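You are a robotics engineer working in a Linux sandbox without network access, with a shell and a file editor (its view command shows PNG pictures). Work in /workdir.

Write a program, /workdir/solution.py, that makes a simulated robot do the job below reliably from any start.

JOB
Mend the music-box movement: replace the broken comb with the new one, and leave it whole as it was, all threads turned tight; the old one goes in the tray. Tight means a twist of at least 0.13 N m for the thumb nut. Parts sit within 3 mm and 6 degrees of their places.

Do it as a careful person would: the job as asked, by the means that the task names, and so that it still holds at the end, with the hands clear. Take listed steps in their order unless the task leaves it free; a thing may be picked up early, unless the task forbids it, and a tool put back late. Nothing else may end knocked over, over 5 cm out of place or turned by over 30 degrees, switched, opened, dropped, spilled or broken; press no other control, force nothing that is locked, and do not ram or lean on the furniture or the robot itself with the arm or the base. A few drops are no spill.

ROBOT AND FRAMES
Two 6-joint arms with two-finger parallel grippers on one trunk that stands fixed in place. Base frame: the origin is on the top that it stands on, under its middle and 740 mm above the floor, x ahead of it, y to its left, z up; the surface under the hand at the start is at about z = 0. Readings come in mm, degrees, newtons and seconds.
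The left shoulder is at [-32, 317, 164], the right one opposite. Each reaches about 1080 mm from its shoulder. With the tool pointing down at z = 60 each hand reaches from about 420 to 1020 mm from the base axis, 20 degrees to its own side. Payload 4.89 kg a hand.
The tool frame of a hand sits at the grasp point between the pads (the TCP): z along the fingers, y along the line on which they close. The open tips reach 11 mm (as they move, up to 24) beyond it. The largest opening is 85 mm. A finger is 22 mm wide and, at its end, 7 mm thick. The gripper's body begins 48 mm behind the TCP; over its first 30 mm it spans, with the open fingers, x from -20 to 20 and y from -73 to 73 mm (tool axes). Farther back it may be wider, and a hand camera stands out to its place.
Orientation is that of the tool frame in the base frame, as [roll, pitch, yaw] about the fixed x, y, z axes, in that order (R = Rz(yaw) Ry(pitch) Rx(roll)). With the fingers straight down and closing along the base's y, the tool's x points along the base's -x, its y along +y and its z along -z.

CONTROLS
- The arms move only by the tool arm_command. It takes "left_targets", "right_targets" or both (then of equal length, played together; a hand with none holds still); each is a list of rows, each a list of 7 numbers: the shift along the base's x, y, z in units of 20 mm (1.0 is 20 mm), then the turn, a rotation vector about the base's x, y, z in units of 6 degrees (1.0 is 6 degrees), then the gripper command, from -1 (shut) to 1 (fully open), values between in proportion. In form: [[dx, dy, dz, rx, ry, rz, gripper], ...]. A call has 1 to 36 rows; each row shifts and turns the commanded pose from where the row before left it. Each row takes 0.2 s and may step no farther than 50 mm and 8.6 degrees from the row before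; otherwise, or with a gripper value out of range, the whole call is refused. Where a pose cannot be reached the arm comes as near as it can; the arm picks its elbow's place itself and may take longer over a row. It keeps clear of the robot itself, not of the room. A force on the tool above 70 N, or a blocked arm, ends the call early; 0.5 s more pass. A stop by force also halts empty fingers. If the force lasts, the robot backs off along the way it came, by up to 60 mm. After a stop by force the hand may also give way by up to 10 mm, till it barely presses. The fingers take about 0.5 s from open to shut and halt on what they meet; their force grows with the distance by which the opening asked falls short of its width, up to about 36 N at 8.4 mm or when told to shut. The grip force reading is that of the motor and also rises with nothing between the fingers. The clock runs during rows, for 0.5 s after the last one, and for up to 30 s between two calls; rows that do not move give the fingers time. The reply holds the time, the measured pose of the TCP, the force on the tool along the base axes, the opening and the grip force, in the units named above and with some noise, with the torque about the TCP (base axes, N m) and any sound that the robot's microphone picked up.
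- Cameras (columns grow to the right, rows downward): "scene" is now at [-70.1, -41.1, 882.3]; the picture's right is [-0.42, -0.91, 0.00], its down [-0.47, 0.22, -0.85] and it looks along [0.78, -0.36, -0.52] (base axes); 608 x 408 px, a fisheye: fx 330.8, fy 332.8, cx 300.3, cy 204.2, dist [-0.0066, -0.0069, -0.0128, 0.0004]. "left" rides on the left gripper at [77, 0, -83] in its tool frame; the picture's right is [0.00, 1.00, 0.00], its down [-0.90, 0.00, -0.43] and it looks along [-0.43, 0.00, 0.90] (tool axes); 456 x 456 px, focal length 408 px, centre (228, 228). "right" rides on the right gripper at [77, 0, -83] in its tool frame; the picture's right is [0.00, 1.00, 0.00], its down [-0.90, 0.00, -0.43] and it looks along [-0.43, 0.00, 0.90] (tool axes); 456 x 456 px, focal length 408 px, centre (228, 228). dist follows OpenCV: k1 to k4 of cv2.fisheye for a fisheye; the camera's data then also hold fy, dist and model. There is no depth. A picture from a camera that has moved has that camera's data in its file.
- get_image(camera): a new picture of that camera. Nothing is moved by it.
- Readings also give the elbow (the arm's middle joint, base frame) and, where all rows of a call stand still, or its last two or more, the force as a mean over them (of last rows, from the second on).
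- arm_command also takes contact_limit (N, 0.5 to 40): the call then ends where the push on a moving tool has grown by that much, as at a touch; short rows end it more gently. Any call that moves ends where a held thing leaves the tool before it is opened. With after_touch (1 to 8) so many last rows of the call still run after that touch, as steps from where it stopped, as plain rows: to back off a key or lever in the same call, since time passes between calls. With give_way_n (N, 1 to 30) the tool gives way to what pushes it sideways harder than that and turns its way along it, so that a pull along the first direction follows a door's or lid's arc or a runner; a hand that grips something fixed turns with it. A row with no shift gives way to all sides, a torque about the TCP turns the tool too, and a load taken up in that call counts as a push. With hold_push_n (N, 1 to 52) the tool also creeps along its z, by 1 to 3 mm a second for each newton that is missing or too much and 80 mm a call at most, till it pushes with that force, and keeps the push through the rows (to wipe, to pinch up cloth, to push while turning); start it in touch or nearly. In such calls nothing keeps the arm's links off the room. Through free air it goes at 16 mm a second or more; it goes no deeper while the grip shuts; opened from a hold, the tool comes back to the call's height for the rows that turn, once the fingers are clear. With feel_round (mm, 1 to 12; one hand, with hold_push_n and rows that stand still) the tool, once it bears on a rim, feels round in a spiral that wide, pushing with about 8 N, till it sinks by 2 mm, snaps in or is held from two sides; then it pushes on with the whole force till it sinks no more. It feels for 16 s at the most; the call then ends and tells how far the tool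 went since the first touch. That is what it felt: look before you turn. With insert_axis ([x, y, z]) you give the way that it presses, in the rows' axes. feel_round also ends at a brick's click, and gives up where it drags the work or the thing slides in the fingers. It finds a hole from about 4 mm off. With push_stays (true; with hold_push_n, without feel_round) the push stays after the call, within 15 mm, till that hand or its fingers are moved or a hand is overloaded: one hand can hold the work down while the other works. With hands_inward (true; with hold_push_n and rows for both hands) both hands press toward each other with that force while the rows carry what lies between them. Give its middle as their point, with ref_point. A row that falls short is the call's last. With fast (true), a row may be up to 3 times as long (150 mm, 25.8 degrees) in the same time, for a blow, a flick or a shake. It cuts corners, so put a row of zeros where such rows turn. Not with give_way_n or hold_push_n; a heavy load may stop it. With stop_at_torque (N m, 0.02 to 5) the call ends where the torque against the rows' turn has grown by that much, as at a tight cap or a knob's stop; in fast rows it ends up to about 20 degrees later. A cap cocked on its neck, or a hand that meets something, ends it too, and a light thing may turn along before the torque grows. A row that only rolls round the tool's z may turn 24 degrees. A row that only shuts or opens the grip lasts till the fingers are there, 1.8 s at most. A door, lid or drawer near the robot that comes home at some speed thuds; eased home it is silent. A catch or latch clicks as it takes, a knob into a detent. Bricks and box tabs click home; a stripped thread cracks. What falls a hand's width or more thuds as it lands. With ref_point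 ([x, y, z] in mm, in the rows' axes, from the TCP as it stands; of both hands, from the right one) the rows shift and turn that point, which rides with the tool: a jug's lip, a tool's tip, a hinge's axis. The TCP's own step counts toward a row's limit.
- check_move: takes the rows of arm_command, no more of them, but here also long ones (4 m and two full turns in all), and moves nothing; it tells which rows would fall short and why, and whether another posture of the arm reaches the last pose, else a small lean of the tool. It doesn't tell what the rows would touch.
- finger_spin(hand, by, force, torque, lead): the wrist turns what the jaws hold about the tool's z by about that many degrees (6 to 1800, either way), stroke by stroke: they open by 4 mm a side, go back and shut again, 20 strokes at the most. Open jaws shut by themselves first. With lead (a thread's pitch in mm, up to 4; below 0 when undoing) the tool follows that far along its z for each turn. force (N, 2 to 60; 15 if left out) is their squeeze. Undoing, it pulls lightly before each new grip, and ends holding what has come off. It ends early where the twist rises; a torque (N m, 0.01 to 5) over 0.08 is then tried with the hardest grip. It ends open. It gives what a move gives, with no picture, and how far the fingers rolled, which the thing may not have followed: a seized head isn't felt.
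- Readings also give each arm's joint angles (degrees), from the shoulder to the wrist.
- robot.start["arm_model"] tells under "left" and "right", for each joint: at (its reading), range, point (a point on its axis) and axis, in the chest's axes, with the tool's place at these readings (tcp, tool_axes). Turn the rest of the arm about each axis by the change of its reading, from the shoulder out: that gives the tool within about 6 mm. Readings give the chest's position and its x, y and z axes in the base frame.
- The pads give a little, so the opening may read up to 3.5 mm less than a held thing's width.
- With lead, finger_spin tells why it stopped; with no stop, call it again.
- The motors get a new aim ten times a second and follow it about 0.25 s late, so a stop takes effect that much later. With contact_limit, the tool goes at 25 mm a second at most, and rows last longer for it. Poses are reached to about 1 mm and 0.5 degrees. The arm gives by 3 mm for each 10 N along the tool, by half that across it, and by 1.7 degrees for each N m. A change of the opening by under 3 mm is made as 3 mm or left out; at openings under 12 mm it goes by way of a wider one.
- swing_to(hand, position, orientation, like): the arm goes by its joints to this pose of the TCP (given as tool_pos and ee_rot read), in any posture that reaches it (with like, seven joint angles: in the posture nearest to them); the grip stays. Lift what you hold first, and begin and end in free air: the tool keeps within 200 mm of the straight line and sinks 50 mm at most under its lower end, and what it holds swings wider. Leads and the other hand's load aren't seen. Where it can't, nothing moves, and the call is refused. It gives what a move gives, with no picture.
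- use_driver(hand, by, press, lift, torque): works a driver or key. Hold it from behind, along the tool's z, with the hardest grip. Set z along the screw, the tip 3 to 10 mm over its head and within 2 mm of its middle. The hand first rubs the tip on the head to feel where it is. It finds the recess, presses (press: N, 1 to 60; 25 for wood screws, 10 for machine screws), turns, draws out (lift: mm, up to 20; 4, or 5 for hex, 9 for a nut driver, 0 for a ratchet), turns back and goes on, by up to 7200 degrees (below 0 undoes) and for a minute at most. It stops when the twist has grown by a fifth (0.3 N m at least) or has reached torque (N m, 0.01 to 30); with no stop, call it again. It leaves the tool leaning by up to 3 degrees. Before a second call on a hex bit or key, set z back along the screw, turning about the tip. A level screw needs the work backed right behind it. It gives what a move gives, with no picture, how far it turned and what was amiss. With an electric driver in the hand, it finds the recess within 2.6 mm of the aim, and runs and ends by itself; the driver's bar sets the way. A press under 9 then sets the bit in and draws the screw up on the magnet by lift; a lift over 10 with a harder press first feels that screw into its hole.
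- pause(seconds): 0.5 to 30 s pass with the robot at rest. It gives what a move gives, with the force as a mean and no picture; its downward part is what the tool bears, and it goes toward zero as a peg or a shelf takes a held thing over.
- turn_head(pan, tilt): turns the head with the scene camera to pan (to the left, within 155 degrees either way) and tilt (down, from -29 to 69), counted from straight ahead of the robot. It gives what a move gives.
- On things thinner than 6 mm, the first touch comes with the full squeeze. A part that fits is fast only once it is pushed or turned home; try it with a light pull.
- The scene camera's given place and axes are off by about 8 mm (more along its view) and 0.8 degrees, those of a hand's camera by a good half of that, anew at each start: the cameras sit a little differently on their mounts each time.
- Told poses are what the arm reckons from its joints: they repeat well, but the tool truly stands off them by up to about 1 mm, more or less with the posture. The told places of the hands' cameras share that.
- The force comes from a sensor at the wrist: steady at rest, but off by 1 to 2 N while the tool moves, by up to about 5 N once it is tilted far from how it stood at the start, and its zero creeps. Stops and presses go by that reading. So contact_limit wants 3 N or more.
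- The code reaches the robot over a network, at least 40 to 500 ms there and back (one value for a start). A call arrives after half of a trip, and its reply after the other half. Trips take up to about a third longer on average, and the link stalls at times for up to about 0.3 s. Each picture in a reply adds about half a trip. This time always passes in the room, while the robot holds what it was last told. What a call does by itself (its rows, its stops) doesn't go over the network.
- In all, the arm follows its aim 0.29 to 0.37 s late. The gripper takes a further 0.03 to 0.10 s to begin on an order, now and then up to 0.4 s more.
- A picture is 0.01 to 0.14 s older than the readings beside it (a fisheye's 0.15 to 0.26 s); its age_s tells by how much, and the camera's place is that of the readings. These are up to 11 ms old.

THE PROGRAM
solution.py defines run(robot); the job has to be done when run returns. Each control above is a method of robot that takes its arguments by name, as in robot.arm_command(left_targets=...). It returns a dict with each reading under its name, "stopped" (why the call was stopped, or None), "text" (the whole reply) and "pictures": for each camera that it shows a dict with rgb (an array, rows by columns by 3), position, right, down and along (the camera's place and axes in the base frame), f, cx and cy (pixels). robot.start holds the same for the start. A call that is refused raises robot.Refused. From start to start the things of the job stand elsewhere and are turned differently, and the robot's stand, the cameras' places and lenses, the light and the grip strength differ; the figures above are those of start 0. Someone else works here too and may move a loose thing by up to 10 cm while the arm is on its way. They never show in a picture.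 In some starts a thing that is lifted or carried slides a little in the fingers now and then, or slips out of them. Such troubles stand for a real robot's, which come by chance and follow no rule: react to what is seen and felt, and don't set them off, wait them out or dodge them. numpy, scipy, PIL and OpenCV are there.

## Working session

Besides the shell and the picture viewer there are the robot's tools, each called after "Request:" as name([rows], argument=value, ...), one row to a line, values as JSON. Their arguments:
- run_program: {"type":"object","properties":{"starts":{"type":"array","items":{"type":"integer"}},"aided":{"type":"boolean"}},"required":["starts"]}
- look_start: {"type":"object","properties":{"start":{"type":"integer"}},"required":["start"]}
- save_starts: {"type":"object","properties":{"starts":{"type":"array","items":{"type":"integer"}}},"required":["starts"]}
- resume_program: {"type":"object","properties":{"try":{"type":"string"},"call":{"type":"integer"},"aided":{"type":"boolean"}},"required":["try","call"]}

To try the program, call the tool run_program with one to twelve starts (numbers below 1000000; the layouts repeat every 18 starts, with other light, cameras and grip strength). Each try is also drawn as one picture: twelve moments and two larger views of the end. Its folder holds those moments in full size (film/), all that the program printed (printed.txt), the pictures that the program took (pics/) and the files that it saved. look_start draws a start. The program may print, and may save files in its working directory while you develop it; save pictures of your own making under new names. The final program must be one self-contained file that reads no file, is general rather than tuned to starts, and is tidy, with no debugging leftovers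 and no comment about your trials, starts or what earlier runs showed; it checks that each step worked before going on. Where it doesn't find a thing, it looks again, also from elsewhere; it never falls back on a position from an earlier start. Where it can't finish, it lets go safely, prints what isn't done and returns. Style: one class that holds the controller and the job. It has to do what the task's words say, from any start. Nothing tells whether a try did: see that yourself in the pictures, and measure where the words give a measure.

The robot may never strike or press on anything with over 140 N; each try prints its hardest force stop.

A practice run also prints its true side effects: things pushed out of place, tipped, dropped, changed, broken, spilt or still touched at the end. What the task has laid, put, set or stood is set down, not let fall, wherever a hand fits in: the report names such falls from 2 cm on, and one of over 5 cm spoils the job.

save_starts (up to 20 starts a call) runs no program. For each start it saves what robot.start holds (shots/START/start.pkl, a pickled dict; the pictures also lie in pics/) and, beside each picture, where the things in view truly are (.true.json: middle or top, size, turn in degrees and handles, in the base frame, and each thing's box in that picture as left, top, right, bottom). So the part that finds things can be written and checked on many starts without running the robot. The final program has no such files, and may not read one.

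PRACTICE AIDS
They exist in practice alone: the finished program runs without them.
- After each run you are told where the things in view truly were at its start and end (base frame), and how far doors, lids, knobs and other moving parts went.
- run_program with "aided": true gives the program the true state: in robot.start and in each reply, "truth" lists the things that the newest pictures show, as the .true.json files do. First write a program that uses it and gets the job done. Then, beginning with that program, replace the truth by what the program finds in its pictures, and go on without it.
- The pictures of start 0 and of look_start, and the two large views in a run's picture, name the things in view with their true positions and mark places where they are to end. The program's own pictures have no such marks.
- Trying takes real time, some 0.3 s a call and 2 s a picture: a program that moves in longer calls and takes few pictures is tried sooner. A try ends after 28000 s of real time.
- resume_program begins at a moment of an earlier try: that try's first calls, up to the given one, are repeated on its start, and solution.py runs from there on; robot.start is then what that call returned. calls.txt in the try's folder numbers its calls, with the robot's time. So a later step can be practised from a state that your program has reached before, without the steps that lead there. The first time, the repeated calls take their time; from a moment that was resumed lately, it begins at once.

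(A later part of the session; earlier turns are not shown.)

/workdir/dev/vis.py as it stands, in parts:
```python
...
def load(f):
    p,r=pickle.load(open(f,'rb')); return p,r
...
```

```bash
cd /workdir/dev && cat p6_*.py; cat tail.py; cat devtail.py; cat fault.py
```

```text
    # ---------------------------------------------------------------- handling

    def grasps(self, thing):
        """The ways to take a thing, each as its drawback, its grip and the tool's pose.
        A nut that has fallen over is taken as if it stood, best with its top toward the camera."""
        pose, tilt = thing.pose, self.tilt_of(thing.pose)
        if thing.period == 0 and tilt > 30:
            head, back = self.apply(pose, thing.grips[0].point), np.degrees(np.arctan2(-pose[1, 2], -pose[0, 2]))
            pose = self.frame(*head, back) @ self.frame(z=-thing.grips[0].point[2])
        turns = (0, 180) if thing.period or thing.seated else range(0, 360, 15)
        ways = product(range(len(thing.grips)), (0, -1, 1)) if not thing.seated else [(0, 0)]
        for (rank, aside), turn in product(ways, turns):
            grip = thing.grips[rank]
            tool = pose @ self.frame(*grip.point, grip.yaw + turn) @ self.frame(aside * grip.slide)
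            across = tool[:3, 1]
            down = (across[2] * across - (0, 0, 1)) / np.hypot(*across[:2])
            tool[:3, :3] = np.column_stack([np.cross(across, down), across, down])
            awkward = turn / 90 if thing.period == 360 else abs(self.yaw_of(tool) - 5) / 90
            if thing.period == 0 and 30 < tilt < 150:
                awkward = 6 * (turn > 0) + 6 * abs(np.sin(np.radians(2 * turn)))
            yield awkward + 8 * rank + 3 * abs(aside) + 40 * across[2] ** 2, grip, self.backed(tool, grip.depth)

    def choose_grip(self, thing):
        """Settles on the way to take a thing that suits the wrist, leaves the hand room and has not failed before.
        Gives the tool's pose."""
        def cost(way):
            drawback, grip, tool = way
            if not thing.seated:
                clash = self.clashes(thing, self.apply(tool, self.hand_points(grip.width, grip.jaws)))
                drawback += clash.max() + 4 * max(0, clash.max() - grip.spare) + clash.sum() / 50
                drawback += sum(25 for old in thing.failed if np.linalg.norm(old[:3, 3] - tool[:3, 3]) < 4
                                and abs(old[:3, 1] @ tool[:3, 1]) > 0.9)
            return drawback + 1000 * (abs(self.wrist_turn(tool)) > 163 or tool[2, 2] > -0.75)

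        _, thing.grip, tool = min(self.grasps(thing), key=cost)
        thing.grasp, self.jaws = np.linalg.inv(thing.pose) @ tool, thing.grip.jaws
        return tool

    def approach(self, thing):
        """Brings the open fingers round a thing. The grasp counts as failed till the thing has been lifted."""
        self.rise()
        host = self.movement if thing.seated else thing
        self.find(host, lambda: self.choose_grip(thing))
        thing.failed.append(thing.pose @ thing.grasp)
        entry = self.tip_reach(thing.grip.jaws) - self.apply(np.linalg.inv(thing.grasp), thing.hull)[:, 2].min() + 2.5
        self.lower(self.backed(thing.pose @ thing.grasp, entry + 8))
        view = self.look()
        self.refine(view, host)
        if thing.seated:
            pose, quality = self.fit([view], thing.shape, thing.pose, (1, 1, 0, 0, 0, thing.period > 0))
            if quality > self.SURE and self.at_home(thing, pose):
                thing.pose, host.lost = pose, False
        if host.lost:
            thing.failed.pop()
            raise RuntimeError(f"the {host.name} is not where it was")
        target, thing.lost = thing.pose @ thing.grasp, not (thing.seated or self.lies_free(thing))
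        self.lower(self.backed(target, entry))
        if thing.grip.jaws - thing.grip.width < 6:
            self.settle(self.backed(target, entry))
        if self.feel(target) > (2 if thing.seated else thing.grip.spare):
            raise RuntimeError(f"the fingers do not get round the {thing.name}")

    def spin(self, nut, **options):
        """Turns a nut for one call. Gives why that stopped."""
        self.reading = self.robot.finger_spin(hand="right", force=30, **options)
        self.jaws = min(self.opening, self.OPEN)
        nut.turned += self.reading["fingers rolled"]
        why = self.reading["stopped"] or ""
        if "nothing" in why:
            nut.seated, nut.lost = False, True
            raise RuntimeError("the thumb nut is not between the fingers")
        return why

    def unscrew(self, nut):
        nut.hold = np.linalg.inv(nut.grasp)
        if not any("come off" in self.spin(nut, by=-1800, lead=-self.PITCH) for _ in range(7)):
            raise RuntimeError("the thumb nut does not come off")
        nut.turned = 0
        self.take_hold(nut, nut.hold)

    def take_hold(self, thing, hold):
        """Checks that the shut fingers hold the thing, notes how, and lifts it.
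        A part that lay askew may be caught at any width, and has to come away lightly."""
        askew, start = thing.lost, self.tool
        if not (self.opening > self.EMPTY if askew else -3.5 < self.opening - thing.grip.width < 2):
            thing.lost = not thing.seated
            self.set_jaws(thing.grip.jaws)
            raise RuntimeError(f"the fingers missed the {thing.name}")
        self.held, self.jaws, thing.hold = thing, 0.0, hold
        thing.hold, thing.seated, thing.lost = self.measure_hold(self.look())[0], False, False
        lifted = self.nudged(start, [0, 0, thing.entry + 4, 0, 0, 0])
        if not self.glide(lifted, 3, **({"contact_limit": 4.5} if askew else {})):
            self.glide(start, 3)
            self.lose_hold("is caught fast")
        thing.failed = []

    def pick(self, thing):
        if self.held is thing:
            return
        self.approach(thing)
        if thing.seated and thing.period == 0:
            self.unscrew(thing)
        else:
            self.set_jaws(0.0)
            self.take_hold(thing, np.linalg.inv(self.tool) @ thing.pose)

    def release(self):
        thing, self.held = self.held, None
        thing.pose = self.tool @ thing.hold
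        self.set_jaws(thing.grip.jaws)

    def lose_hold(self, how="slipped out of the fingers"):
        thing = self.held
        thing.lost = True
        self.release()
        raise RuntimeError(f"the {thing.name} {how}")

    def withdraw(self):
        self.glide(self.backed(self.tool, 25), 4)

    def carry_pose(self, pose):
        """The tool pose that brings the load to a pose, or to one that looks the same and suits the wrist better."""
        turns = {0: range(0, 360, 10), 180: (0, 180), 360: (0,)}[self.held.period]
        tools = [pose @ self.frame(yaw=turn) @ np.linalg.inv(self.held.hold) for turn in turns]
        wanted = self.yaw_of(pose) + 90 * (self.held.period == 0 and pose[2, 3] > 40)
        return min(tools, key=lambda tool: abs(self.yaw_of(tool) - wanted))

    def touch_down(self, tool, level):
        """Lowers the load in this attitude of the tool until it rests. Gives how far over level that was."""
        lowest = self.apply(tool @ self.held.hold, self.held.hull)[:, 2].min()
        z = tool[2, 3] + level - lowest
        self.travel(self.at_height(tool, max(self.clear_height, z + 40)))
        if self.glide(self.at_height(tool, z + 12), 5, contact_limit=4):
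            self.feel(self.at_height(tool, z - 8))
        return self.tool[2, 3] - z

    def park(self):
        """Sets the load down where it lay, or else on a free spot of the table."""
        thing, last = self.held, np.inf
        spot = thing.pose if self.lies_free(thing) else self.free_spot(thing)
        for _ in range(4):
            early = self.touch_down(self.carry_pose(spot), spot[2, 3])
            # A load that has slid down touches early, but by as much at any spot.
            if early < 7 or abs(early - last) < 1.5:
                self.release()
                thing.pose = self.frame(*thing.pose[:2, 3], spot[2, 3], self.yaw_of(thing.pose))
                self.withdraw()
                if not self.refine(self.look(), thing, (12, 7, 4, 3)):
                    raise RuntimeError(f"the {thing.name} does not stand where it was put")
                return
            self.heights[self.footprint(spot, thing.room)] += 1
            spot, last = self.free_spot(thing), early
        raise RuntimeError(f"the {thing.name} cannot be set down")

    def stand_up(self):
        """Pitches the load toward upright and sets it down; if its top points away from the camera, only turns it."""
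        thing = self.held
        if thing.hold[0, 2] > -0.3 or thing is self.bar:
            tool = self.leaning_spot(thing, min(70, 180 - self.tilt_of(thing.hold)))
        else:
            tool = self.downward(*self.free_spot(thing)[:3, 3], -140)
        self.touch_down(tool, self.table_z)
        self.release()
        thing.lost = True
        self.withdraw()

    def put_down(self):
        if self.held and self.tilt_of(self.held.hold) < 160:
            self.stand_up()
        elif self.held:
            self.park()

    def insert(self, thing):
        """Brings the load over its place on the movement and lowers it onto its guides."""
        def seat():
            return self.carry_pose(self.movement.pose @ thing.home)

        def sinks_in():
            left = self.feel(self.at_height(self.tool, target[2, 3] - 3)) - 3
            return thing.rests[0] < left < thing.rests[1]

        self.find(self.movement, seat)
        self.lower(self.backed(seat(), thing.entry + 26))
        view = self.look()
        hold, quality = self.measure_hold(view)
        if quality < 0.4 or np.linalg.norm(self.gap(thing.hold, hold)[0]) > 0.4 + thing.slack / 6:
            self.park()
            raise RuntimeError(f"the {thing.name} has slid in the fingers")
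        thing.hold = hold
        if not self.refine(view, self.movement, (4, 3)):
            raise RuntimeError("the movement is not where it was")
        target = seat()
        self.lower(self.backed(target, thing.entry + 4))
        self.settle(self.backed(target, thing.entry + 4))
        if not sinks_in():
            self.play([], rest=2, hold_push_n=6, feel_round=3)
            if not sinks_in():
                self.park()
                raise RuntimeError(f"the {thing.name} does not go into its place")
        self.play([], rest=8, hold_push_n=4)

    # ---------------------------------------------------------------- the job's steps

    def prepare(self):
        """Maps the table, calibrates the camera over a bare part of it, and finds the things."""
        self.move(self.at_height(self.tool, max(self.tool[2, 3], 340)))
        self.move(self.downward(450, -420, 340))
        views = self.survey(self.survey_poses(-400))
        self.map_table(views)
        x, y = self.free_spot(self.cover)[:2, 3]
        self.travel(self.downward(x - 15, y, 45))
        self.lower(self.downward(x - 15, y, 45))
        fingers = []
        for opening in (30, 60, self.OPEN):
            self.set_jaws(opening)
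            fingers.append(self.snap())
        if self.fit_mount(fingers) < 0.7:
            raise RuntimeError("the camera cannot be calibrated")
        for view in views:
            self.mask_hand(view)
        self.map_table(views)
        for thing in (self.movement, self.new_comb, self.tray):
            pose, quality = self.match(views, thing)[0]
            if quality > self.SURE:
                self.update(thing, pose)
            else:
                self.search(thing)
            fringe = self.footprint(thing.pose, np.add(thing.room, 30))
            self.heights[fringe] = np.minimum(self.heights[fringe], 1)
        self.trim_mount()

    def take_off(self, thing):
        """Gets a part to stand level on the table."""
        for _ in range(6):
            self.put_down()
            if thing.lost:
                self.search(thing)
            if self.lies_free(thing):
                return
            self.pick(thing)
        raise RuntimeError(f"the {thing.name} does not come to stand level")

    def take_up(self, thing):
        """Takes a part so that it lies level in the hand."""
        self.take_off(thing)
        self.pick(thing)
        if not self.lies_free(thing):
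            raise RuntimeError(f"the {thing.name} lay askew")

    def tray_pose(self):
        """The tool pose that holds the comb lengthwise over the tray's middle."""
        tools = [self.tray.pose @ self.frame(yaw=turn) @ self.frame(0, -11.5, 4) @ np.linalg.inv(self.held.hold)
                 for turn in (0, 180)]
        tool = min(tools, key=lambda tool: abs(self.yaw_of(tool) - 60))
        leaning = self.reaching(tool[:3, 3], self.yaw_of(tool))
        leaning[:2, 3] += 15 * leaning[:2, 2]
        leaning[2, 3] += self.table_z + 4 - self.apply(leaning @ self.held.hold, self.held.hull)[:, 2].min()
        return leaning

    def discard(self, comb):
        if comb.lost and self.tray_is_filled():
            return
        self.pick(comb)
        self.find(self.tray, self.tray_pose)
        target = self.tray_pose()
        self.lower(self.backed(target, 30))
        if self.feel(self.backed(target, -4)) > 20:
            raise RuntimeError("the old comb does not go into the tray")
        self.release()
        self.withdraw()
        comb.lost = not self.tray_is_filled()
        if comb.lost:
            raise RuntimeError("the old comb is not in the tray")

    def put_on(self, thing):
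        if thing.lost:
            self.search(thing)
        if thing.seated:
            return
        self.take_up(thing)
        self.insert(thing)
        self.release()
        self.withdraw()
        if not self.sits(thing):
            raise RuntimeError(f"the {thing.name} does not sit in its place")

    def screw_on(self, nut):
        if nut.lost:
            self.search(nut)
        if nut.seated:
            self.approach(nut)
        else:
            self.take_up(nut)
            self.insert(nut)
            self.held, nut.seated = None, True
        tight = any("torque" in self.spin(nut, by=1800, lead=self.PITCH, torque=self.TWIST) for _ in range(5))
        if not tight or nut.turned < 1400:
            nut.pose = self.movement.pose @ nut.home
            self.unscrew(nut)
            self.park()
            raise RuntimeError("the thumb nut does not run down its thread")
        self.set_jaws(nut.grip.jaws)
        self.withdraw()

    def steps(self):
        return [("finding the parts", self.prepare),
                ("taking the cover off", self.take_off, self.cover),
                *(("undoing a thumb nut", self.take_off, nut) for nut in self.nuts),
                ("taking the clamp bar off", self.take_off, self.bar),
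                ("laying the old comb in the tray", self.discard, self.old_comb),
                ("fitting the new comb", self.put_on, self.new_comb),
                ("fitting the clamp bar", self.put_on, self.bar),
                *(("tightening a thumb nut", self.screw_on, nut) for nut in self.nuts),
                ("putting the cover back", self.put_on, self.cover)]

    def attempt(self, step, *things):
        for _ in range(12):
            try:
                step(*things)
                return True
            except (RuntimeError, self.robot.Refused) as trouble:
                print(f"Trying again: {trouble}.")
            except LookupError as trouble:
                print(f"Giving up: {trouble}.")
                break
        return False

    def mend(self):
        steps = self.steps()
        while steps and self.attempt(*steps[0][1:]):
            steps.pop(0)
        self.attempt(self.put_down)
        self.attempt(self.rise)
        print("Not done: " + "; ".join(step[0] for step in steps) if steps else "The movement is mended.")


def run(robot):
    CombRepair(robot).mend()
import pickle, time, base64, traceback, re
np.set_printoptions(suppress=True, linewidth=200, precision=2)
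class Spy:
    def __init__(s, robot, job):
        s._r, s._j, s.n = robot, job, 0
        s.start, s.Refused = robot.start, robot.Refused
    def __getattr__(s, name):
        def call(**kw):
            j = s._j[0]
            try: r = getattr(s._r, name)(**kw)
            except s.Refused as e: s.n += 1; j.note(f'  #{s.n} {name} REFUSED {e}'); raise
            s.n += 1
            if r.get('truth'): j.truth = r['truth']
            if name == 'finger_spin' and 'fingers rolled' not in r:
                j.note(f'NOKEY {list(r)}'); r['fingers rolled'] = float(re.search(r'fingers rolled: (\S+)', r['text'])[1])
            if name != 'get_image' and 'right_tool_pos' in r:
                extra = {k: v for k, v in kw.items() if k not in ('right_targets', 'hand')}
                j.note(f"  #{s.n} {name[:6]} t{r['clock']} {r['right_tool_pos']} {r['right_ee_rot']} F{r['right_wrist_force']} T{r['right_ft_torque']} o{r['right_opening']} g{r['right_grasp_force']} {extra or ''} {'STOP '+r['stopped'] if r['stopped'] else ''}")
                more = [l for l in r['text'].split('\n') if l and not l.startswith(('left', 'right_', 'chest', 'head', 'clock', 'truth', 'stopped'))]
                if more and (name != 'arm_command' or 'hold_push_n' in kw or any('sound' in l or 'heard' in l for l in more)): j.note('     ' + ' | '.join(more)[:500])
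            return r
        return call
def xyzy(T): return np.r_[T[:3, 3], CombRepair.yaw_of(T)]
KEEP = ('pose', 'lost', 'seated', 'hold', 'turned', 'grip', 'grasp', 'failed')
class Dev(CombRepair):
    def __init__(s, robot):
        box = [s]; s.logf = open('log.txt', 'w'); s.nview = 0; s.fits = []; s.truth = None; s.nstep = 0; s.quiet = 0
        super().__init__(Spy(robot, box))
    def note(s, t): s.logf.write(t + '\n'); s.logf.flush()
    def snap(s):
        v = super().snap(); s.nview += 1; v.n = s.nview
        pickle.dump({**{k: x for k, x in vars(v).items() if k not in ('rgb', 'seen')}, 'png': cv2.imencode('.png', v.rgb.astype(np.uint8))[1], 'mount': s.mount, 'truth': s.truth, 'held': s.held and (s.held.name, s.held.hold), 'state': s.state(False)}, open(f'v{v.n}.pkl', 'wb'))
        s.note(f'  view {v.n} at {xyzy(v.tool)}')
        return v
    def record(s, views, shape, p):
        for view in views: s.fits.append((view.n, shape(s.eye_in(view, p)), p, np.packbits(view.seen), s.mount, shape.__name__))
    def fit(s, views, shape, guess, spread, *a, **k):
        p, q = super().fit(views, shape, guess, spread, *a, **k)
        if not s.quiet:
            s.note(f'    fit v{views[0].n} {shape.__name__} -> {xyzy(p)} q {q:.2f} moved {xyzy(np.linalg.inv(guess) @ p)}'); s.record(views, shape, p)
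        else: s.best = max(s.best, q)
        return p, q
    def match(s, views, thing, point=None):
        s.quiet, s.best, t = 1, 0, time.process_time()
        try: r = super().match(views, thing, point)
        finally: s.quiet = 0
        p, q = r[0]; s.note(f'    match {[v.n for v in views]} {thing.name} at {point} q {q:.2f} ({time.process_time() - t:.0f}s) mid {s.middle(thing, p)} yaw {s.yaw_of(p):.0f} tilt {s.tilt_of(p):.0f}'
            + ' TRUE ' + str([(x['centre'], x['tilt']) for x in s.truth or [] if x['name'].split()[-1] == thing.name.split()[-1] and ('broken' in x['name']) == ('old' in thing.name)]))
        s.record(views, thing.shape, p)
        return r
    def measure_hold(s, view):
        h, q = super().measure_hold(view); s.note(f'    hold {h[:3, 3]} was {s.held.hold[:3, 3]} turn {s.gap(s.held.hold, h)[1]}'); return h, q
    def fit_mount(s, views):
        r = super().fit_mount(views); s.note(f'  mount {r:.2f}'); return r
    def trim_mount(s):
        m = s.mount; super().trim_mount(); s.note(f'  trim {s.gap(m, s.mount)[1]}')
    def leaning_spot(s, t, lean):
        r = super().leaning_spot(t, lean); s.note(f'  leaning spot {xyzy(r)} lean {lean:.0f} clash {s.clashes(t, s.apply(r, s.hand_points(t.grip.width, t.grip.jaws))).sum():.0f}'); return r
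    def feel(s, *a, **k):
        r = super().feel(*a, **k); s.note(f'    feel left {r:.2f}'); return r
    def tray_is_filled(s):
        r = super().tray_is_filled(); s.note(f'    tray filled {r}'); return r
    def choose_grip(s, t):
        r = super().choose_grip(t); s.note(f'    grip {t.name} jaws {t.grip.jaws} at {t.grasp[:3, 3]} yaw {s.yaw_of(r):.0f} lean {180 - s.tilt_of(r):.0f}'); return r
    def free_spot(s, thing, *a):
        r = super().free_spot(thing, *a); s.note(f'  spot {thing.name} {xyzy(r)}'); return r
    def state(s, full=True):
        idx = [i for i, t in enumerate(s.things) if t is s.held]
        return dict(things=[{k: v for k, v in vars(t).items() if k in KEEP} for t in s.things], mount=s.mount, table_levels=list(s.table_levels),
                    heights=cv2.imencode('.png', np.minimum(s.heights, 255).astype(np.uint8))[1] if full and s.heights is not None else None, jaws=s.jaws, held=idx, step=s.nstep, call=s.robot.n)
    def restore(s, st):
        for t, d in zip(s.things, st['things']): vars(t).update(d)
        s.mount, s.jaws, s.nstep, s.robot.n, s.table_levels = (st[k] for k in ('mount', 'jaws', 'step', 'call', 'table_levels'))
        s.heights = cv2.imdecode(st['heights'], 0).astype(np.float32); s.held = s.things[st['held'][0]] if st['held'] else None
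    def steps(s):
        def wrap(i, name, f):
            def g(*a):
                s.nstep = i; s.note(f'STEP {i} {name} call {s.robot.n}')
                pickle.dump(s.state(), open(f'state{i}_{s.robot.n}.pkl', 'wb'))
                try: return f(*a)
                except Exception as e: s.note(f'TROUBLE {e!r}'); raise
            return g
        return [(st[0], wrap(i, st[0], st[1]), *st[2:]) for i, st in enumerate(super().steps())][s.nstep:LAST]
def run(robot):
    j = Dev(robot)
    if STATE: j.restore(pickle.loads(base64.b64decode(STATE)))
    try: EXPERIMENT(j) if EXPERIMENT else j.mend()
    finally: pickle.dump((j.fits, j.state()), open('fits.pkl', 'wb'))
DROPS = {1: .25, 2: .5, 3: .5, 4: .3, 5: .5, 6: .3, 7: .3, 8: .4, 9: .4, 10: .3}
def EXPERIMENT(j):
    rng = np.random.default_rng(int(j.robot.start['pictures']['right']['rgb'][::7, ::7].sum()))
    fuses = {k: rng.uniform(25, 130) for k, p in DROPS.items() if rng.random() < p}
    j.note(f'FUSES {fuses}')
    play = j.play
    def faulty(steps, rest=1, **o):
        if j.held and j.nstep in fuses and not o:
            for i, st in enumerate(steps):
                fuses[j.nstep] -= np.linalg.norm(st[:3])
                if fuses[j.nstep] < 0:
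                    del fuses[j.nstep]
                    S = np.array([*steps[:i + 2], *np.zeros((6, 6))])[:i + 6] / [20, 20, 20, 6, 6, 6]
                    g = np.full(len(S), -1.0); g[max(0, i - 1):i + 2] = min(1, (j.held.grip.width + 5) / 42.5 - 1)
                    j.note(f'INJECT {j.held.name}'); print('inject', j.nstep, j.held.name)
                    j.reading = j.robot.arm_command(right_targets=np.column_stack([S, g]).tolist())
                    return play([], rest=2)
        return play(steps, rest, **o)
    j.play = faulty
    j.mend()
```

```bash
cd /workdir/dev && cat br.sh lg.sh moved.py && grep -n -E "leaning spot|TROUBLE|INJECT|STOP|STEP" ../runs/019_start33/log.txt | cut -c1-260 | head -120
```

```text
#!/bin/bash
# br.sh RUN [from-pattern] [lines]: brief log of the recovery
sed -n "/${2:-INJECT}/,\$p" ../runs/$1/log.txt | grep -E "INJECT|TROUBLE|match|grip |spot|feel left|STOP|${4:-ZZZ}" | sed -E 's/ +/ /g; s/\[ /[/g; s/\.[0-9]+ ?\]/]/g; s/([0-9]{2,})\.[0-9]+/\1/g; s/RuntimeError//; s/ F\[.*STOP/ STOP/; s/ t[0-9]+ / /; s/arm_co //; s/stopped in row ([0-9]+) .right hand.: the force on the tool changed.*/touch r\1/' | cut -c1-190 | head -${3:-30}
#!/bin/bash
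# lg.sh run [from-regex] [lines]
sed -n "/${2:-STEP}/,\$p" /workdir/runs/$1/log.txt | sed -E 's/ +/ /g; s/\[ /[/g; s/, /,/g; s/ T\[[^]]*\]//; s/arm_co //; s/_model//; s/.contact_limit.: /cl/; s/stopped in row ([0-9]+) \(right hand\): the force on the tool changed.*/touch r\1/; s/ t[0-9.]+ \[/ [/; s/\{.force[^}]*\}//' | grep -v '^ view\|^ seek' | head -${3:-80} | cut -c1-${4:-190}
from off import *
# when did the leaflets, the tray and the movement move?  moved.py BATCH
import os
for d in sorted(glob.glob(f'../runs/{sys.argv[1]}*')):
    last={}; out=[]
    for n in range(1,400):
        if not os.path.exists(f'{d}/v{n}.pkl'): break
        x=pickle.load(open(f'{d}/v{n}.pkl','rb'))
        for t in x['truth'] or []:
            if 'leaflet' in t['name'] or t['name'] in ('tray','music box movement','comb rest'):
                c=np.array(t['centre'])
                if t['name'] in last and np.linalg.norm(c-last[t['name']][1])>4: out.append(f"{t['name']} v{last[t['name']][0]}-{n} {(c-last[t['name']][1])[:2]}")
                last[t['name']]=(n,c)
    print(d[8:],'; '.join(out))
2:STEP 0 finding the parts call 0
35:STEP 1 taking the cover off call 23
58:INJECT dust cover
62:TROUBLE RuntimeError('the dust cover slipped out of the fingers')
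63:STEP 1 taking the cover off call 36
104:  #65 arm_co t163.3 [556.9, -484.1, 85.7] [179.9, 0.5, 179.5] F[-0.1, 0.2, -1.6] T[0.0, -0.01, 0.0] o24.0 g29.0 {'contact_limit': 4} STOP stopped in row 11 (right hand): the force on the tool changed by as much as was asked; the commanded pose now lies on 
110:STEP 2 undoing a thumb nut call 68
131:  #78 finger t366.6 [679.3, -371.7, 88.8] [179.6, -0.3, -41.3] F[-0.2, -0.2, -0.3] T[0.03, -0.02, 0.0] o21.9 g30.1 {'force': 30, 'by': -1800, 'lead': -0.8} STOP it has come off its thread and is still held
139:INJECT thumb nut
143:TROUBLE RuntimeError('the thumb nut slipped out of the fingers')
144:STEP 2 undoing a thumb nut call 84
180:  leaning spot [ 420. -390.   20.   40.] lean 70 clash 0
183:  #111 arm_co t447.8 [419.4, -389.9, 37.9] [-179.2, -69.9, -140.7] F[0.8, 0.0, 0.7] T[0.08, 0.05, -0.14] o23.5 g30.1 {'contact_limit': 4} STOP stopped in row 18 (right hand): the force on the tool changed by as much as was asked; the commanded pose now lie
216:  leaning spot [ 420. -390.   20.   40.] lean 70 clash 0
219:  #136 arm_co t506.9 [419.9, -390.0, 37.8] [179.4, -69.8, -139.1] F[1.4, -0.2, 0.3] T[0.05, 0.12, -0.2] o15.9 g30.3 {'contact_limit': 4} STOP stopped in row 19 (right hand): the force on the tool changed by as much as was asked; the commanded pose now lies
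251:  leaning spot [ 420. -390.   20.   40.] lean 70 clash 0
254:  #160 arm_co t562.4 [419.8, -390.5, 37.9] [-179.9, -69.8, -140.2] F[0.9, -0.2, 0.6] T[0.07, 0.1, -0.2] o21.3 g29.6 {'contact_limit': 4} STOP stopped in row 18 (right hand): the force on the tool changed by as much as was asked; the commanded pose now lies
287:  leaning spot [ 420. -390.   20.   40.] lean 70 clash 0
291:  #186 arm_co t623.9 [419.6, -389.0, 37.2] [-179.8, -69.6, -139.9] F[1.3, -0.2, 0.1] T[0.04, 0.12, -0.22] o21.3 g29.7 {'contact_limit': 4} STOP stopped in row 19 (right hand): the force on the tool changed by as much as was asked; the commanded pose now li
324:  leaning spot [ 420. -390.   20.   40.] lean 70 clash 0
327:  #211 arm_co t682.4 [420.0, -389.6, 37.7] [179.6, -69.7, -139.6] F[1.1, -0.1, 0.0] T[0.03, 0.13, -0.16] o21.6 g29.5 {'contact_limit': 4} STOP stopped in row 18 (right hand): the force on the tool changed by as much as was asked; the commanded pose now lie
360:TROUBLE RuntimeError('the thumb nut does not come to stand level')
361:STEP 2 undoing a thumb nut call 233
362:  leaning spot [ 420. -390.   20.   40.] lean 70 clash 0
365:  #236 arm_co t742.2 [419.6, -390.6, 37.8] [179.8, -69.8, -140.0] F[0.7, -0.5, 0.2] T[0.07, 0.11, -0.19] o21.6 g29.7 {'contact_limit': 4} STOP stopped in row 18 (right hand): the force on the tool changed by as much as was asked; the commanded pose now lie
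398:  leaning spot [ 420. -390.   20.  -20.] lean 48 clash 56
401:  #261 arm_co t802.0 [421.1, -390.4, 38.9] [-180.0, -47.6, 160.0] F[1.1, -1.3, -2.2] T[0.19, 0.32, -0.16] o21.6 g29.7 {'contact_limit': 4} STOP stopped in row 18 (right hand): the force on the tool changed by as much as was asked; the commanded pose now li
419:STEP 3 undoing a thumb nut call 272
439:  #281 finger t1030.0 [718.6, -406.5, 90.2] [179.8, -0.5, -41.6] F[0.1, -0.1, -0.4] T[0.03, 0.03, 0.0] o21.9 g29.9 {'force': 30, 'by': -1800, 'lead': -0.8} STOP it has come off its thread and is still held
449:  #287 arm_co t1044.8 [829.3, -280.3, 27.8] [180.0, -0.2, 180.0] F[0.3, -0.7, 1.0] T[0.1, 0.06, 0.01] o21.9 g29.3 {'contact_limit': 4} STOP stopped in row 11 (right hand): the force on the tool changed by as much as was asked; the commanded pose now lies o
455:STEP 4 taking the clamp bar off call 290
481:  #304 arm_co t1073.8 [588.0, -272.1, 26.2] [179.8, -0.1, -179.7] F[0.1, -0.3, 1.1] T[0.06, 0.0, 0.01] o15.9 g29.6 {'contact_limit': 4} STOP stopped in row 11 (right hand): the force on the tool changed by as much as was asked; the commanded pose now lies 
487:STEP 5 laying the old comb in the tray call 307
517:  #325 arm_co t1111.8 [979.3, -277.4, 25.1] [-168.7, 1.8, -89.8] F[0.5, 0.1, 1.3] T[-0.02, 0.09, 0.01] o84.0 g30.3 {'contact_limit': 4} STOP stopped in row 24 (right hand): the force on the tool changed by as much as was asked; the commanded pose now lies 
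527:STEP 6 fitting the new comb call 331
546:INJECT new comb
551:TROUBLE RuntimeError('the new comb slipped out of the fingers')
552:STEP 6 fitting the new comb call 346
585:  #369 arm_co t1251.7 [574.7, -332.8, 13.7] [180.0, 0.0, -169.2] F[0.0, -0.2, 0.7] T[0.05, 0.02, 0.02] o85.3 g0.1 {'contact_limit': 4} STOP stopped in row 7 (right hand): the force on the tool changed by as much as was asked; the commanded pose now lies on
607:  #380 arm_co t1271.4 [704.4, -383.1, 50.3] [179.8, 0.1, -131.2] F[0.2, -0.8, 0.7] T[0.11, 0.06, 0.01] o84.0 g29.8 {'contact_limit': 4} STOP stopped in row 23 (right hand): the force on the tool changed by as much as was asked; the commanded pose now lies 
621:STEP 7 fitting the clamp bar call 386
637:INJECT clamp bar
641:TROUBLE RuntimeError('the clamp bar slipped out of the fingers')
642:STEP 7 fitting the clamp bar call 398
687:  #423 arm_co t1369.2 [698.3, -389.8, 87.4] [179.9, -0.1, 138.4] F[0.2, -0.5, -1.0] T[0.1, 0.07, -0.01] o15.9 g30.2 {'contact_limit': 4} STOP stopped in row 6 (right hand): the force on the tool changed by as much as was asked; the commanded pose now lies 
689:  #424 arm_co t1375.5 [697.8, -387.5, 70.4] [-180.0, 0.1, 138.7] F[0.6, -1.3, 1.1] T[0.03, 0.06, -0.03] o15.9 g29.9 {'hold_push_n': 6, 'feel_round': 3} STOP stopped in row 2 (right hand): it sank and bears again, or is held from two sides; the commanded po
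691:  #425 arm_co t1376.7 [697.8, -387.5, 70.4] [-180.0, 0.1, 138.7] F[0.6, -0.6, 1.2] T[0.09, 0.09, -0.03] o15.9 g29.7 {'contact_limit': 4} STOP stopped in row 3 (right hand): the force on the tool changed by as much as was asked; the commanded pose now lies 
705:STEP 8 tightening a thumb nut call 431
722:INJECT thumb nut
727:TROUBLE RuntimeError('the thumb nut slipped out of the fingers')
728:STEP 8 tightening a thumb nut call 444
781:  #476 arm_co t1478.6 [678.8, -371.4, 86.8] [-179.9, -0.1, -136.2] F[0.1, -1.2, 0.4] T[0.12, 0.09, 0.0] o21.3 g29.9 {'contact_limit': 4} STOP stopped in row 6 (right hand): the force on the tool changed by as much as was asked; the commanded pose now lies 
785:  #478 arm_co t1491.6 [670.0, -371.5, 83.2] [-179.9, 0.0, -137.1] F[-1.9, -3.6, 0.7] T[0.06, -0.03, -0.02] o21.3 g29.6 {'contact_limit': 4} STOP stopped in row 3 (right hand): the force on the tool changed by as much as was asked; the commanded pose now li
793:  #482 finger t1642.8 [669.2, -371.1, 77.2] [-179.7, 0.0, 89.3] F[0.4, -0.9, 1.0] T[0.16, 0.05, 0.01] o32.4 g0.1 {'force': 30, 'by': 1800, 'lead': 0.8, 'torque': 0.2} STOP the twist at the wrist rose to the torque asked for
797:STEP 9 tightening a thumb nut call 484
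814:INJECT thumb nut
818:TROUBLE RuntimeError('the thumb nut slipped out of the fingers')
819:STEP 9 tightening a thumb nut call 497
863:  #521 arm_co t1715.6 [709.8, -406.4, 83.8] [-179.6, -0.3, -126.1] F[1.1, -1.1, -1.2] T[0.13, 0.15, 0.02] o21.9 g29.6 {'contact_limit': 4} STOP stopped in row 8 (right hand): the force on the tool changed by as much as was asked; the commanded pose now lie
871:  #525 finger t1865.7 [709.2, -406.7, 77.4] [-179.4, 0.0, 87.2] F[0.4, -0.9, 0.3] T[0.16, 0.1, -0.01] o33.2 g0.1 {'force': 30, 'by': 1800, 'lead': 0.8, 'torque': 0.2} STOP the twist at the wrist rose to the torque asked for
875:STEP 10 putting the cover back call 527
906:  #544 arm_co t1895.0 [722.2, -380.3, 107.9] [179.8, -0.2, 138.6] F[0.4, -0.8, -0.8] T[0.11, 0.1, 0.01] o24.0 g30.0 {'contact_limit': 4} STOP stopped in row 9 (right hand): the force on the tool changed by as much as was asked; the commanded pose now lies 
```

```bash
cd /workdir/dev && sed -n '176,222p' ../runs/019_start33/log.txt | cut -c1-330; ls ../runs/019_start33 | head -20; ls ../runs/019_start33/film
```

```text
  view 36 at [ 604.8  -349.2    25.9   -19.08]
    fit v36 nut_model -> [ 620.25 -351.83   11.14  175.3 ] q 0.81 moved [-0.    0.24  0.62  0.  ]
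    hold [-15.53   2.64  14.67] was [-16.07   3.04  14.67] turn [-0.    0.    0.64]
  #108 arm_co t438.1 [604.6, -349.1, 37.9] [-179.7, -0.3, 160.9] F[0.1, -0.4, -0.5] T[0.05, 0.03, -0.01] o23.5 g29.6 {'contact_limit': 4.5} 
  leaning spot [ 420. -390.   20.   40.] lean 70 clash 0
  #109 arm_co t440.2 [605.3, -348.4, 117.9] [-179.7, -0.3, 160.9] F[-0.2, -0.5, -0.5] T[0.07, -0.01, 0.0] o23.5 g29.5  
  #110 arm_co t443.5 [421.4, -390.3, 117.8] [178.7, -70.0, -138.7] F[1.3, -1.1, 0.0] T[0.09, 0.13, -0.28] o23.5 g30.0  
  #111 arm_co t447.8 [419.4, -389.9, 37.9] [-179.2, -69.9, -140.7] F[0.8, 0.0, 0.7] T[0.08, 0.05, -0.14] o23.5 g30.1 {'contact_limit': 4} STOP stopped in row 18 (right hand): the force on the tool changed by as much as was asked; the commanded pose now lies on the row's line, as far along as the tool got
  #112 arm_co t449.4 [419.4, -389.9, 37.9] [-179.1, -69.8, -140.7] F[0.9, -0.5, 0.8] T[0.06, 0.09, -0.18] o35.9 g0.0  
  #113 arm_co t451.7 [437.3, -375.0, 45.9] [-179.1, -69.9, -140.7] F[1.1, -0.8, 0.1] T[0.03, 0.14, -0.23] o35.9 g0.0  
    grip thumb nut jaws 36 at [ 0.  -0.  26.5] yaw -41 lean 0
  #114 arm_co t453.6 [571.0, -261.4, 110.5] [-179.1, -69.8, -140.7] F[1.0, -0.9, 0.1] T[0.03, 0.16, -0.24] o35.9 g0.0  
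  #115 arm_co t454.5 [571.0, -261.6, 110.4] [-179.1, -69.9, -140.7] F[1.0, -0.9, 0.0] T[0.03, 0.17, -0.24] o35.9 g0.2  
  #116 arm_co t458.1 [679.1, -372.4, 118.5] [179.7, -0.2, 139.0] F[-0.4, -0.2, 0.0] T[0.02, -0.04, -0.01] o35.9 g0.2  
  view 37 at [ 679.1  -372.4   118.5   -41.01]
    fit v37 movement_model -> [ 733.56 -381.65    0.13  -40.96] q 0.99 moved [0.12 0.27 0.   0.01]
    fit v37 plate_model -> [ 733.52 -381.62    0.3   -40.94] q 0.99 moved [-0.05 -0.01  0.16  0.01]
    fit v37 shape -> [ 733.54 -381.63    0.21  -40.95] q 0.99 moved [-0.03 -0.    0.    0.01]
    fit v37 nut_model -> [ 679.69 -371.95   51.98  -40.95] q 0.12 moved [-0.02  0.02 -1.24 -0.  ]
  #118 arm_co t460.8 [413.1, -378.5, 163.0] [-179.7, 0.1, 79.9] F[0.1, -0.2, 0.1] T[0.05, 0.03, 0.01] o85.3 g0.0  
  view 38 at [ 413.1  -378.5   163.   -100.05]
  #120 arm_co t464.4 [392.7, -396.6, 165.3] [180.0, 0.0, -179.9] F[0.5, 0.0, -0.2] T[0.0, 0.07, 0.02] o85.3 g0.1  
  view 39 at [ 392.7  -396.6   165.3     0.09]
  #122 arm_co t468.1 [413.7, -413.7, 163.9] [-179.9, 0.1, -80.0] F[-0.5, 0.0, 0.6] T[0.0, -0.07, 0.01] o85.3 g0.1  
  view 40 at [ 413.7  -413.7   163.9   100.01]
    match [38, 39, 40] thumb nut at [ 410.55 -396.35   24.93] q 0.81 (8s) mid [ 429.23 -402.18   11.21] yaw -6 tilt 90 TRUE [([430.0, -402.0, 11.0], 90)]
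    grip thumb nut jaws 36 at [-15.5   0.   11. ] yaw -96 lean 0
  #124 arm_co t479.8 [413.4, -413.7, 163.4] [179.7, 0.2, -177.6] F[-0.2, -0.1, -0.1] T[0.01, -0.01, 0.0] o35.9 g0.0  
  #125 arm_co t483.3 [433.0, -401.6, 118.1] [-179.7, -0.2, 83.9] F[0.2, -0.9, 0.5] T[0.11, 0.04, 0.0] o35.9 g0.1  
  view 41 at [ 433.   -401.6   118.1   -96.02]
  #127 arm_co t487.0 [433.1, -402.8, 57.0] [-180.0, 0.2, 84.4] F[-0.1, -0.2, 0.2] T[0.03, 0.0, 0.0] o35.9 g0.1 {'contact_limit': 6} 
  view 42 at [ 433.1  -402.8    57.    -95.59]
  #129 arm_co t488.5 [432.9, -403.0, 48.1] [-180.0, 0.2, 84.4] F[0.1, -0.9, 0.4] T[0.11, 0.03, 0.01] o35.9 g0.1 {'contact_limit': 6} 
  #130 arm_co t492.4 [433.0, -402.9, 27.4] [-180.0, -0.3, 84.4] F[-0.2, -0.4, 0.2] T[0.05, -0.01, 0.02] o35.9 g0.0 {'contact_limit': 4} 
    feel left 0.69
  #131 arm_co t494.0 [433.0, -402.9, 27.3] [180.0, -0.3, 83.9] F[0.3, -0.4, 0.1] T[0.04, 0.05, 0.01] o15.9 g30.3  
  view 43 at [ 433.  -402.9   27.3  -96.1]
    fit v43 nut_model -> [ 423.18 -400.67   11.21   -5.26] q 0.61 moved [0.   0.9  1.15 0.  ]
    hold [  1.09 -10.01  16.09] was [  0.19 -11.15  16.09] turn [ 0.    0.   -0.48]
  #133 arm_co t495.9 [432.8, -402.9, 39.5] [180.0, -0.3, 83.9] F[0.0, -0.6, -0.8] T[0.08, 0.02, -0.01] o15.9 g29.1 {'contact_limit': 4.5} 
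  leaning spot [ 420. -390.   20.   40.] lean 70 clash 0
  #134 arm_co t497.8 [432.0, -403.7, 118.1] [-179.9, -0.3, 83.9] F[0.2, -0.3, -0.7] T[0.04, 0.03, -0.01] o15.9 g30.1  
  #135 arm_co t502.5 [421.5, -390.3, 117.8] [179.2, -70.0, -139.4] F[1.2, -0.7, -0.3] T[0.04, 0.16, -0.25] o15.9 g30.1  
  #136 arm_co t506.9 [419.9, -390.0, 37.8] [179.4, -69.8, -139.1] F[1.4, -0.2, 0.3] T[0.05, 0.12, -0.2] o15.9 g30.3 {'contact_limit': 4} STOP stopped in row 19 (right hand): the force on the tool changed by as much as was asked; the commanded pose now lies on the row's line, as far along as the tool got
  #137 arm_co t508.4 [420.0, -390.0, 37.9] [179.4, -69.8, -139.1] F[1.2, -0.4, 0.2] T[0.0, 0.17, -0.2] o35.6 g0.0  
  #138 arm_co t510.8 [437.7, -374.8, 47.0] [179.4, -69.8, -139.1] F[0.9, -0.6, -0.2] T[-0.01, 0.18, -0.22] o35.6 g0.1  
    grip thumb nut jaws 36 at [ 0.  -0.  26.5] yaw -41 lean 0
calls.txt
film
film.png
fits.pkl
log.txt
pics
printed.txt
solution.py
state0_0.pkl
state10_527.pkl
state1_23.pkl
state1_36.pkl
state2_233.pkl
state2_68.pkl
state2_84.pkl
state3_272.pkl
state4_290.pkl
state5_307.pkl
state6_331.pkl
state6_346.pkl
00_0s.png
01_24s.png
02_83s.png
03_143s.png
04_245s.png
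05_409s.png
06_568s.png
07_699s.png
08_911s.png
09_1155s.png
10_1643s.png
11_1904s.png
```

```bash
cd /workdir/dev && for d in ../runs/01[89]_start*; do awk -v d=$(basename $d) '/leaning spot/{s=$0; f=1; next} f&&/STOP/{print d, s, "|", $3,$4,$5,$6,$7,$8,$9,$10,$11,$12,$13,$14,$15; f=0}' $d/log.txt; done | sed -E 's/ +/ /g; s/leaning spot//' | cut -c1-200; python3 - <<'E'
import pickle,glob
s=pickle.load(open(glob.glob('/workdir/shots/*/start.pkl')[0],'rb'))
import pprint; pprint.pprint(s['arm_model']['right'],width=200)
E
```

```text
019_start28  [ 600. -330. 20. -20.] lean 70 clash 6 | t553.6 [600.9, -330.7, 24.8] [-179.9, -69.9, 160.0] F[-0.9, 0.4, -3.3] T[-0.03, 0.2, 0.05]
019_start28  [ 540. -330. 20. -20.] lean 70 clash 42 | t855.3 [540.3, -329.8, 23.0] [179.7, -69.7, 160.4] F[-1.2, 1.2, -2.4] T[-0.09, 0.15, 0.13]
019_start28  [ 540. -330. 20. -20.] lean 70 clash 42 | t913.4 [539.9, -329.8, 22.7] [-178.9, -70.1, 159.0] F[-1.2, 1.1, -2.4] T[-0.09, 0.18, 0.13]
019_start32  [ 540. -390. 20. -20.] lean 70 clash 0 | t737.7 [540.1, -389.2, 21.0] [-180.0, -69.6, 160.0] F[-1.1, -0.4, 1.4] T[-0.04, -0.2, -0.15]
019_start32  [ 540. -390. 20. -20.] lean 70 clash 0 | t802.5 [540.3, -389.9, 20.9] [180.0, -69.8, 160.1] F[1.0, -0.6, 2.7] T[-0.04, -0.3, -0.07]
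019_start33  [ 420. -390. 20. 40.] lean 70 clash 0 | t447.8 [419.4, -389.9, 37.9] [-179.2, -69.9, -140.7] F[0.8, 0.0, 0.7] T[0.08, 0.05, -0.14]
019_start33  [ 420. -390. 20. 40.] lean 70 clash 0 | t506.9 [419.9, -390.0, 37.8] [179.4, -69.8, -139.1] F[1.4, -0.2, 0.3] T[0.05, 0.12, -0.2]
019_start33  [ 420. -390. 20. 40.] lean 70 clash 0 | t562.4 [419.8, -390.5, 37.9] [-179.9, -69.8, -140.2] F[0.9, -0.2, 0.6] T[0.07, 0.1, -0.2]
019_start33  [ 420. -390. 20. 40.] lean 70 clash 0 | t623.9 [419.6, -389.0, 37.2] [-179.8, -69.6, -139.9] F[1.3, -0.2, 0.1] T[0.04, 0.12, -0.22]
019_start33  [ 420. -390. 20. 40.] lean 70 clash 0 | t682.4 [420.0, -389.6, 37.7] [179.6, -69.7, -139.6] F[1.1, -0.1, 0.0] T[0.03, 0.13, -0.16]
019_start33  [ 420. -390. 20. 40.] lean 70 clash 0 | t742.2 [419.6, -390.6, 37.8] [179.8, -69.8, -140.0] F[0.7, -0.5, 0.2] T[0.07, 0.11, -0.19]
019_start33  [ 420. -390. 20. -20.] lean 48 clash 56 | t802.0 [421.1, -390.4, 38.9] [-180.0, -47.6, 160.0] F[1.1, -1.3, -2.2] T[0.19, 0.32, -0.16]
019_start36  [ 630. -270. 20. -40.] lean 70 clash 1 | t358.6 [631.1, -270.5, 43.2] [179.1, -69.7, 141.0] F[2.4, 0.4, 0.4] T[-0.04, 0.03, 0.18]
019_start36  [ 630. -270. 20. -40.] lean 70 clash 1 | t414.3 [630.3, -270.5, 43.6] [-179.8, -70.0, 139.9] F[2.4, 1.4, 4.2] T[-0.27, -0.22, 0.27]
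019_start36  [ 630. -270. 20. -40.] lean 70 clash 1 | t493.5 [630.9, -270.0, 43.6] [179.4, -70.0, 140.5] F[4.4, 1.3, 5.9] T[-0.48, -0.3, 0.46]
019_start36  [ 630. -270. 20. -40.] lean 70 clash 1 | t634.2 [630.1, -270.6, 43.7] [180.0, -70.0, 139.8] F[2.7, 3.4, 15.8] T[-1.08, -1.02, 0.47]
019_start36  [ 630. -270. 20. -40.] lean 70 clash 1 | t710.5 [630.4, -269.4, 43.7] [-180.0, -69.7, 140.1] F[3.3, 0.4, 0.9] T[-0.08, 0.02, 0.25]
019_start36  [ 630. -270. 20. -40.] lean 70 clash 1 | t787.9 [630.8, -270.3, 43.4] [179.8, -69.8, 140.0] F[2.7, 0.8, 0.5] T[-0.08, 0.01, 0.26]
019_start36  [ 630. -270. 20. -40.] lean 70 clash 1 | t867.1 [630.6, -269.7, 43.1] [179.7, -69.8, 140.3] F[2.8, 0.1, 2.3] T[-0.23, -0.11, 0.18]
019_start36  [ 630. -270. 20. -40.] lean 70 clash 1 | t1081.0 [629.7, -269.8, 99.4] [179.9, -69.9, 139.8] F[2.9, 0.3, 0.9] T[-0.06, 0.02, 0.23]
019_start36  [ 630. -270. 20. -40.] lean 70 clash 1 | t1157.6 [630.6, -269.4, 43.3] [-179.2, -69.9, 139.5] F[0.6, 4.8, 6.1] T[-0.4, -0.27, 0.37]
019_start36  [ 630. -270. 20. -40.] lean 70 clash 1 | t1237.4 [630.1, -269.2, 43.4] [179.6, -69.8, 140.5] F[2.8, 0.3, -0.2] T[0.0, 0.1, 0.19]
019_start36  [ 630. -270. 20. -40.] lean 70 clash 1 | t1294.9 [630.6, -269.5, 43.3] [-179.5, -69.7, 139.4] F[2.2, 1.0, 0.6] T[-0.08, -0.02, 0.22]
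019_start36  [ 630. -270. 20. -40.] lean 70 clash 1 | t1351.2 [629.8, -270.0, 44.0] [-179.8, -70.1, 139.6] F[3.3, 0.7, 0.2] T[-0.04, 0.08, 0.29]
019_start36  [ 630. -270. 20. -40.] lean 70 clash 1 | t1408.0 [629.9, -270.0, 43.9] [179.8, -70.2, 140.2] F[2.2, 2.7, 4.6] T[-0.31, -0.24, 0.32]
019_start36  [ 630. -270. 20. -40.] lean 70 clash 1 | t1465.0 [630.6, -269.3, 42.8] [180.0, -69.6, 140.0] F[4.1, 0.1, 5.2] T[-0.45, -0.33, 0.34]
019_start36  [ 630. -270. 20. -40.] lean 70 clash 1 | t1522.8 [629.4, -269.5, 43.1] [179.9, -69.6, 139.9] F[2.6, 0.3, -0.4] T[0.03, 0.11, 0.19]
019_start36  [ 630. -270. 20. -40.] lean 70 clash 1 | t1580.2 [630.4, -269.2, 42.9] [179.8, -69.8, 140.4] F[3.9, 1.4, 8.6] T[-0.67, -0.49, 0.43]
019_start36  [ 630. -270. 20. -40.] lean 70 clash 1 | t1636.7 [630.8, -270.0, 43.4] [-179.6, -69.8, 139.6] F[3.3, 0.9, -0.2] T[-0.02, 0.12, 0.3]
019_start36  [ 630. -270. 20. -40.] lean 70 clash 1 | t1693.4 [629.9, -269.4, 43.4] [-179.6, -70.0, 139.7] F[4.9, 1.0, 12.4] T[-0.86, -0.87, 0.49]
019_start36  [ 630. -270. 20. -40.] lean 70 clash 1 | t1750.2 [629.6, -270.2, 43.2] [180.0, -69.9, 139.8] F[2.7, 0.2, 2.0] T[-0.16, -0.06, 0.2]
019_start36  [ 630. -270. 20. -40.] lean 70 clash 1 | t1806.0 [630.6, -269.4, 43.4] [179.0, -69.9, 140.7] F[2.8, 0.5, 0.3] T[-0.03, 0.05, 0.22]
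019_start36  [ 630. -270. 20. -40.] lean 70 clash 1 | t1853.6 [637.0, -277.2, 117.7] [179.8, -0.1, -115.5] F[0.3, -0.1, -0.9] T[0.0, 0.03, -0.02]
019_start37  [ 630. -270. 20. -20.] lean 70 clash 0 | t408.3 [630.1, -270.1, 21.9] [179.1, -70.0, 160.9] F[1.3, -1.8, -2.2] T[0.23, 0.41, -0.14]
019_start37  [ 630. -270. 20. -20.] lean 70 clash 0 | t465.0 [630.5, -269.7, 21.1] [-179.5, -69.6, 159.5] F[0.6, -1.7, -2.0] T[0.22, 0.36, -0.17]
019_start37  [ 630. -270. 20. -20.] lean 70 clash 0 | t527.4 [630.6, -269.6, 21.1] [179.5, -69.7, 160.4] F[-1.7, 2.0, 5.6] T[-0.11, -0.23, 0.04]
019_start39  [ 480. -480. 20. 40.] lean 70 clash 0 | t479.4 [480.2, -479.8, 21.3] [-180.0, -69.8, -140.0] F[4.3, -0.8, -2.4] T[-0.13, 0.39, -0.42]
019_start40  [ 540. -270. 20. -0.] lean 70 clash 16 | t381.8 [540.5, -270.2, 20.2] [-179.7, -69.5, -179.9] F[-0.4, -1.2, 0.5] T[0.09, -0.1, -0.31]
019_start40  [ 540. -270. 20. -0.] lean 70 clash 9 | t439.7 [540.7, -269.4, 21.1] [-179.9, -70.0, 179.7] F[-3.0, -2.6, 0.9] T[0.17, -0.21, -0.42]
019_start40  [ 420. -300. 20. -0.] lean 70 clash 0 | t1015.3 [419.3, -299.3, 22.4] [-179.8, -69.7, 180.0] F[-0.4, -2.6, 0.9] T[0.26, 0.01, -0.45]
019_start41  [ 450. -390. 20. 40.] lean 70 clash 0 | t381.8 [450.1, -390.6, 24.0] [-179.1, -70.1, -140.9] F[1.4, -1.5, -1.3] T[-0.15, 0.22, -0.28]
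019_start41  [ 450. -390. 20. 40.] lean 70 clash 0 | t474.7 [449.6, -388.8, 21.6] [179.8, -69.8, -139.7] F[0.5, -1.8, -1.9] T[-0.09, 0.16, -0.24]
019_start41  [ 480. -330. 20. 20.] lean 70 clash 0 | t1089.8 [480.1, -330.4, 21.7] [-179.8, -69.8, -160.1] F[1.6, -1.6, 0.2] T[0.07, -0.06, -0.29]
019_start41  [ 480. -330. 20. 20.] lean 70 clash 0 | t1151.8 [480.4, -330.0, 22.1] [179.2, -70.0, -159.2] F[0.6, -1.7, -3.1] T[-0.06, 0.31, -0.26]
{'at': [-37.88, -5.67, 0.0, 89.79, 84.15, 90.02, -37.82],
 'axis': [[0.0, 0.0, 1.0], [0.614, 0.7893, 0.0], [0.0, 0.0, 0.0], [0.614, 0.7893, 0.0], [-0.614, -0.7893, 0.0], [-0.7893, 0.614, -0.0006], [0.0002, -0.0006, -1.0]],
 'point': [[60.0, -420.0, 0.0], [144.7, -311.1, 0.0], [144.7, -311.1, 0.0], [31.1, -388.7, 423.0], [338.9, -628.1, 463.1], [416.9, -527.8, 463.1], [495.9, -589.3, 363.2]],
 'range': [[-170.0, 170.0], [-95.0, 112.0], [0.0, 0.0], [2.0, 164.0], [-66.0, 273.0], [-170.0, 170.0], [-175.0, 175.0]],
 'slides': [False, False, False, False, False, False, False],
 'tcp': [495.9, -589.4, 221.1],
 'tool_axes': [[-1.0, 0.001, -0.0002], [0.001, 1.0, -0.0006], [0.0002, -0.0006, -1.0]]}
```

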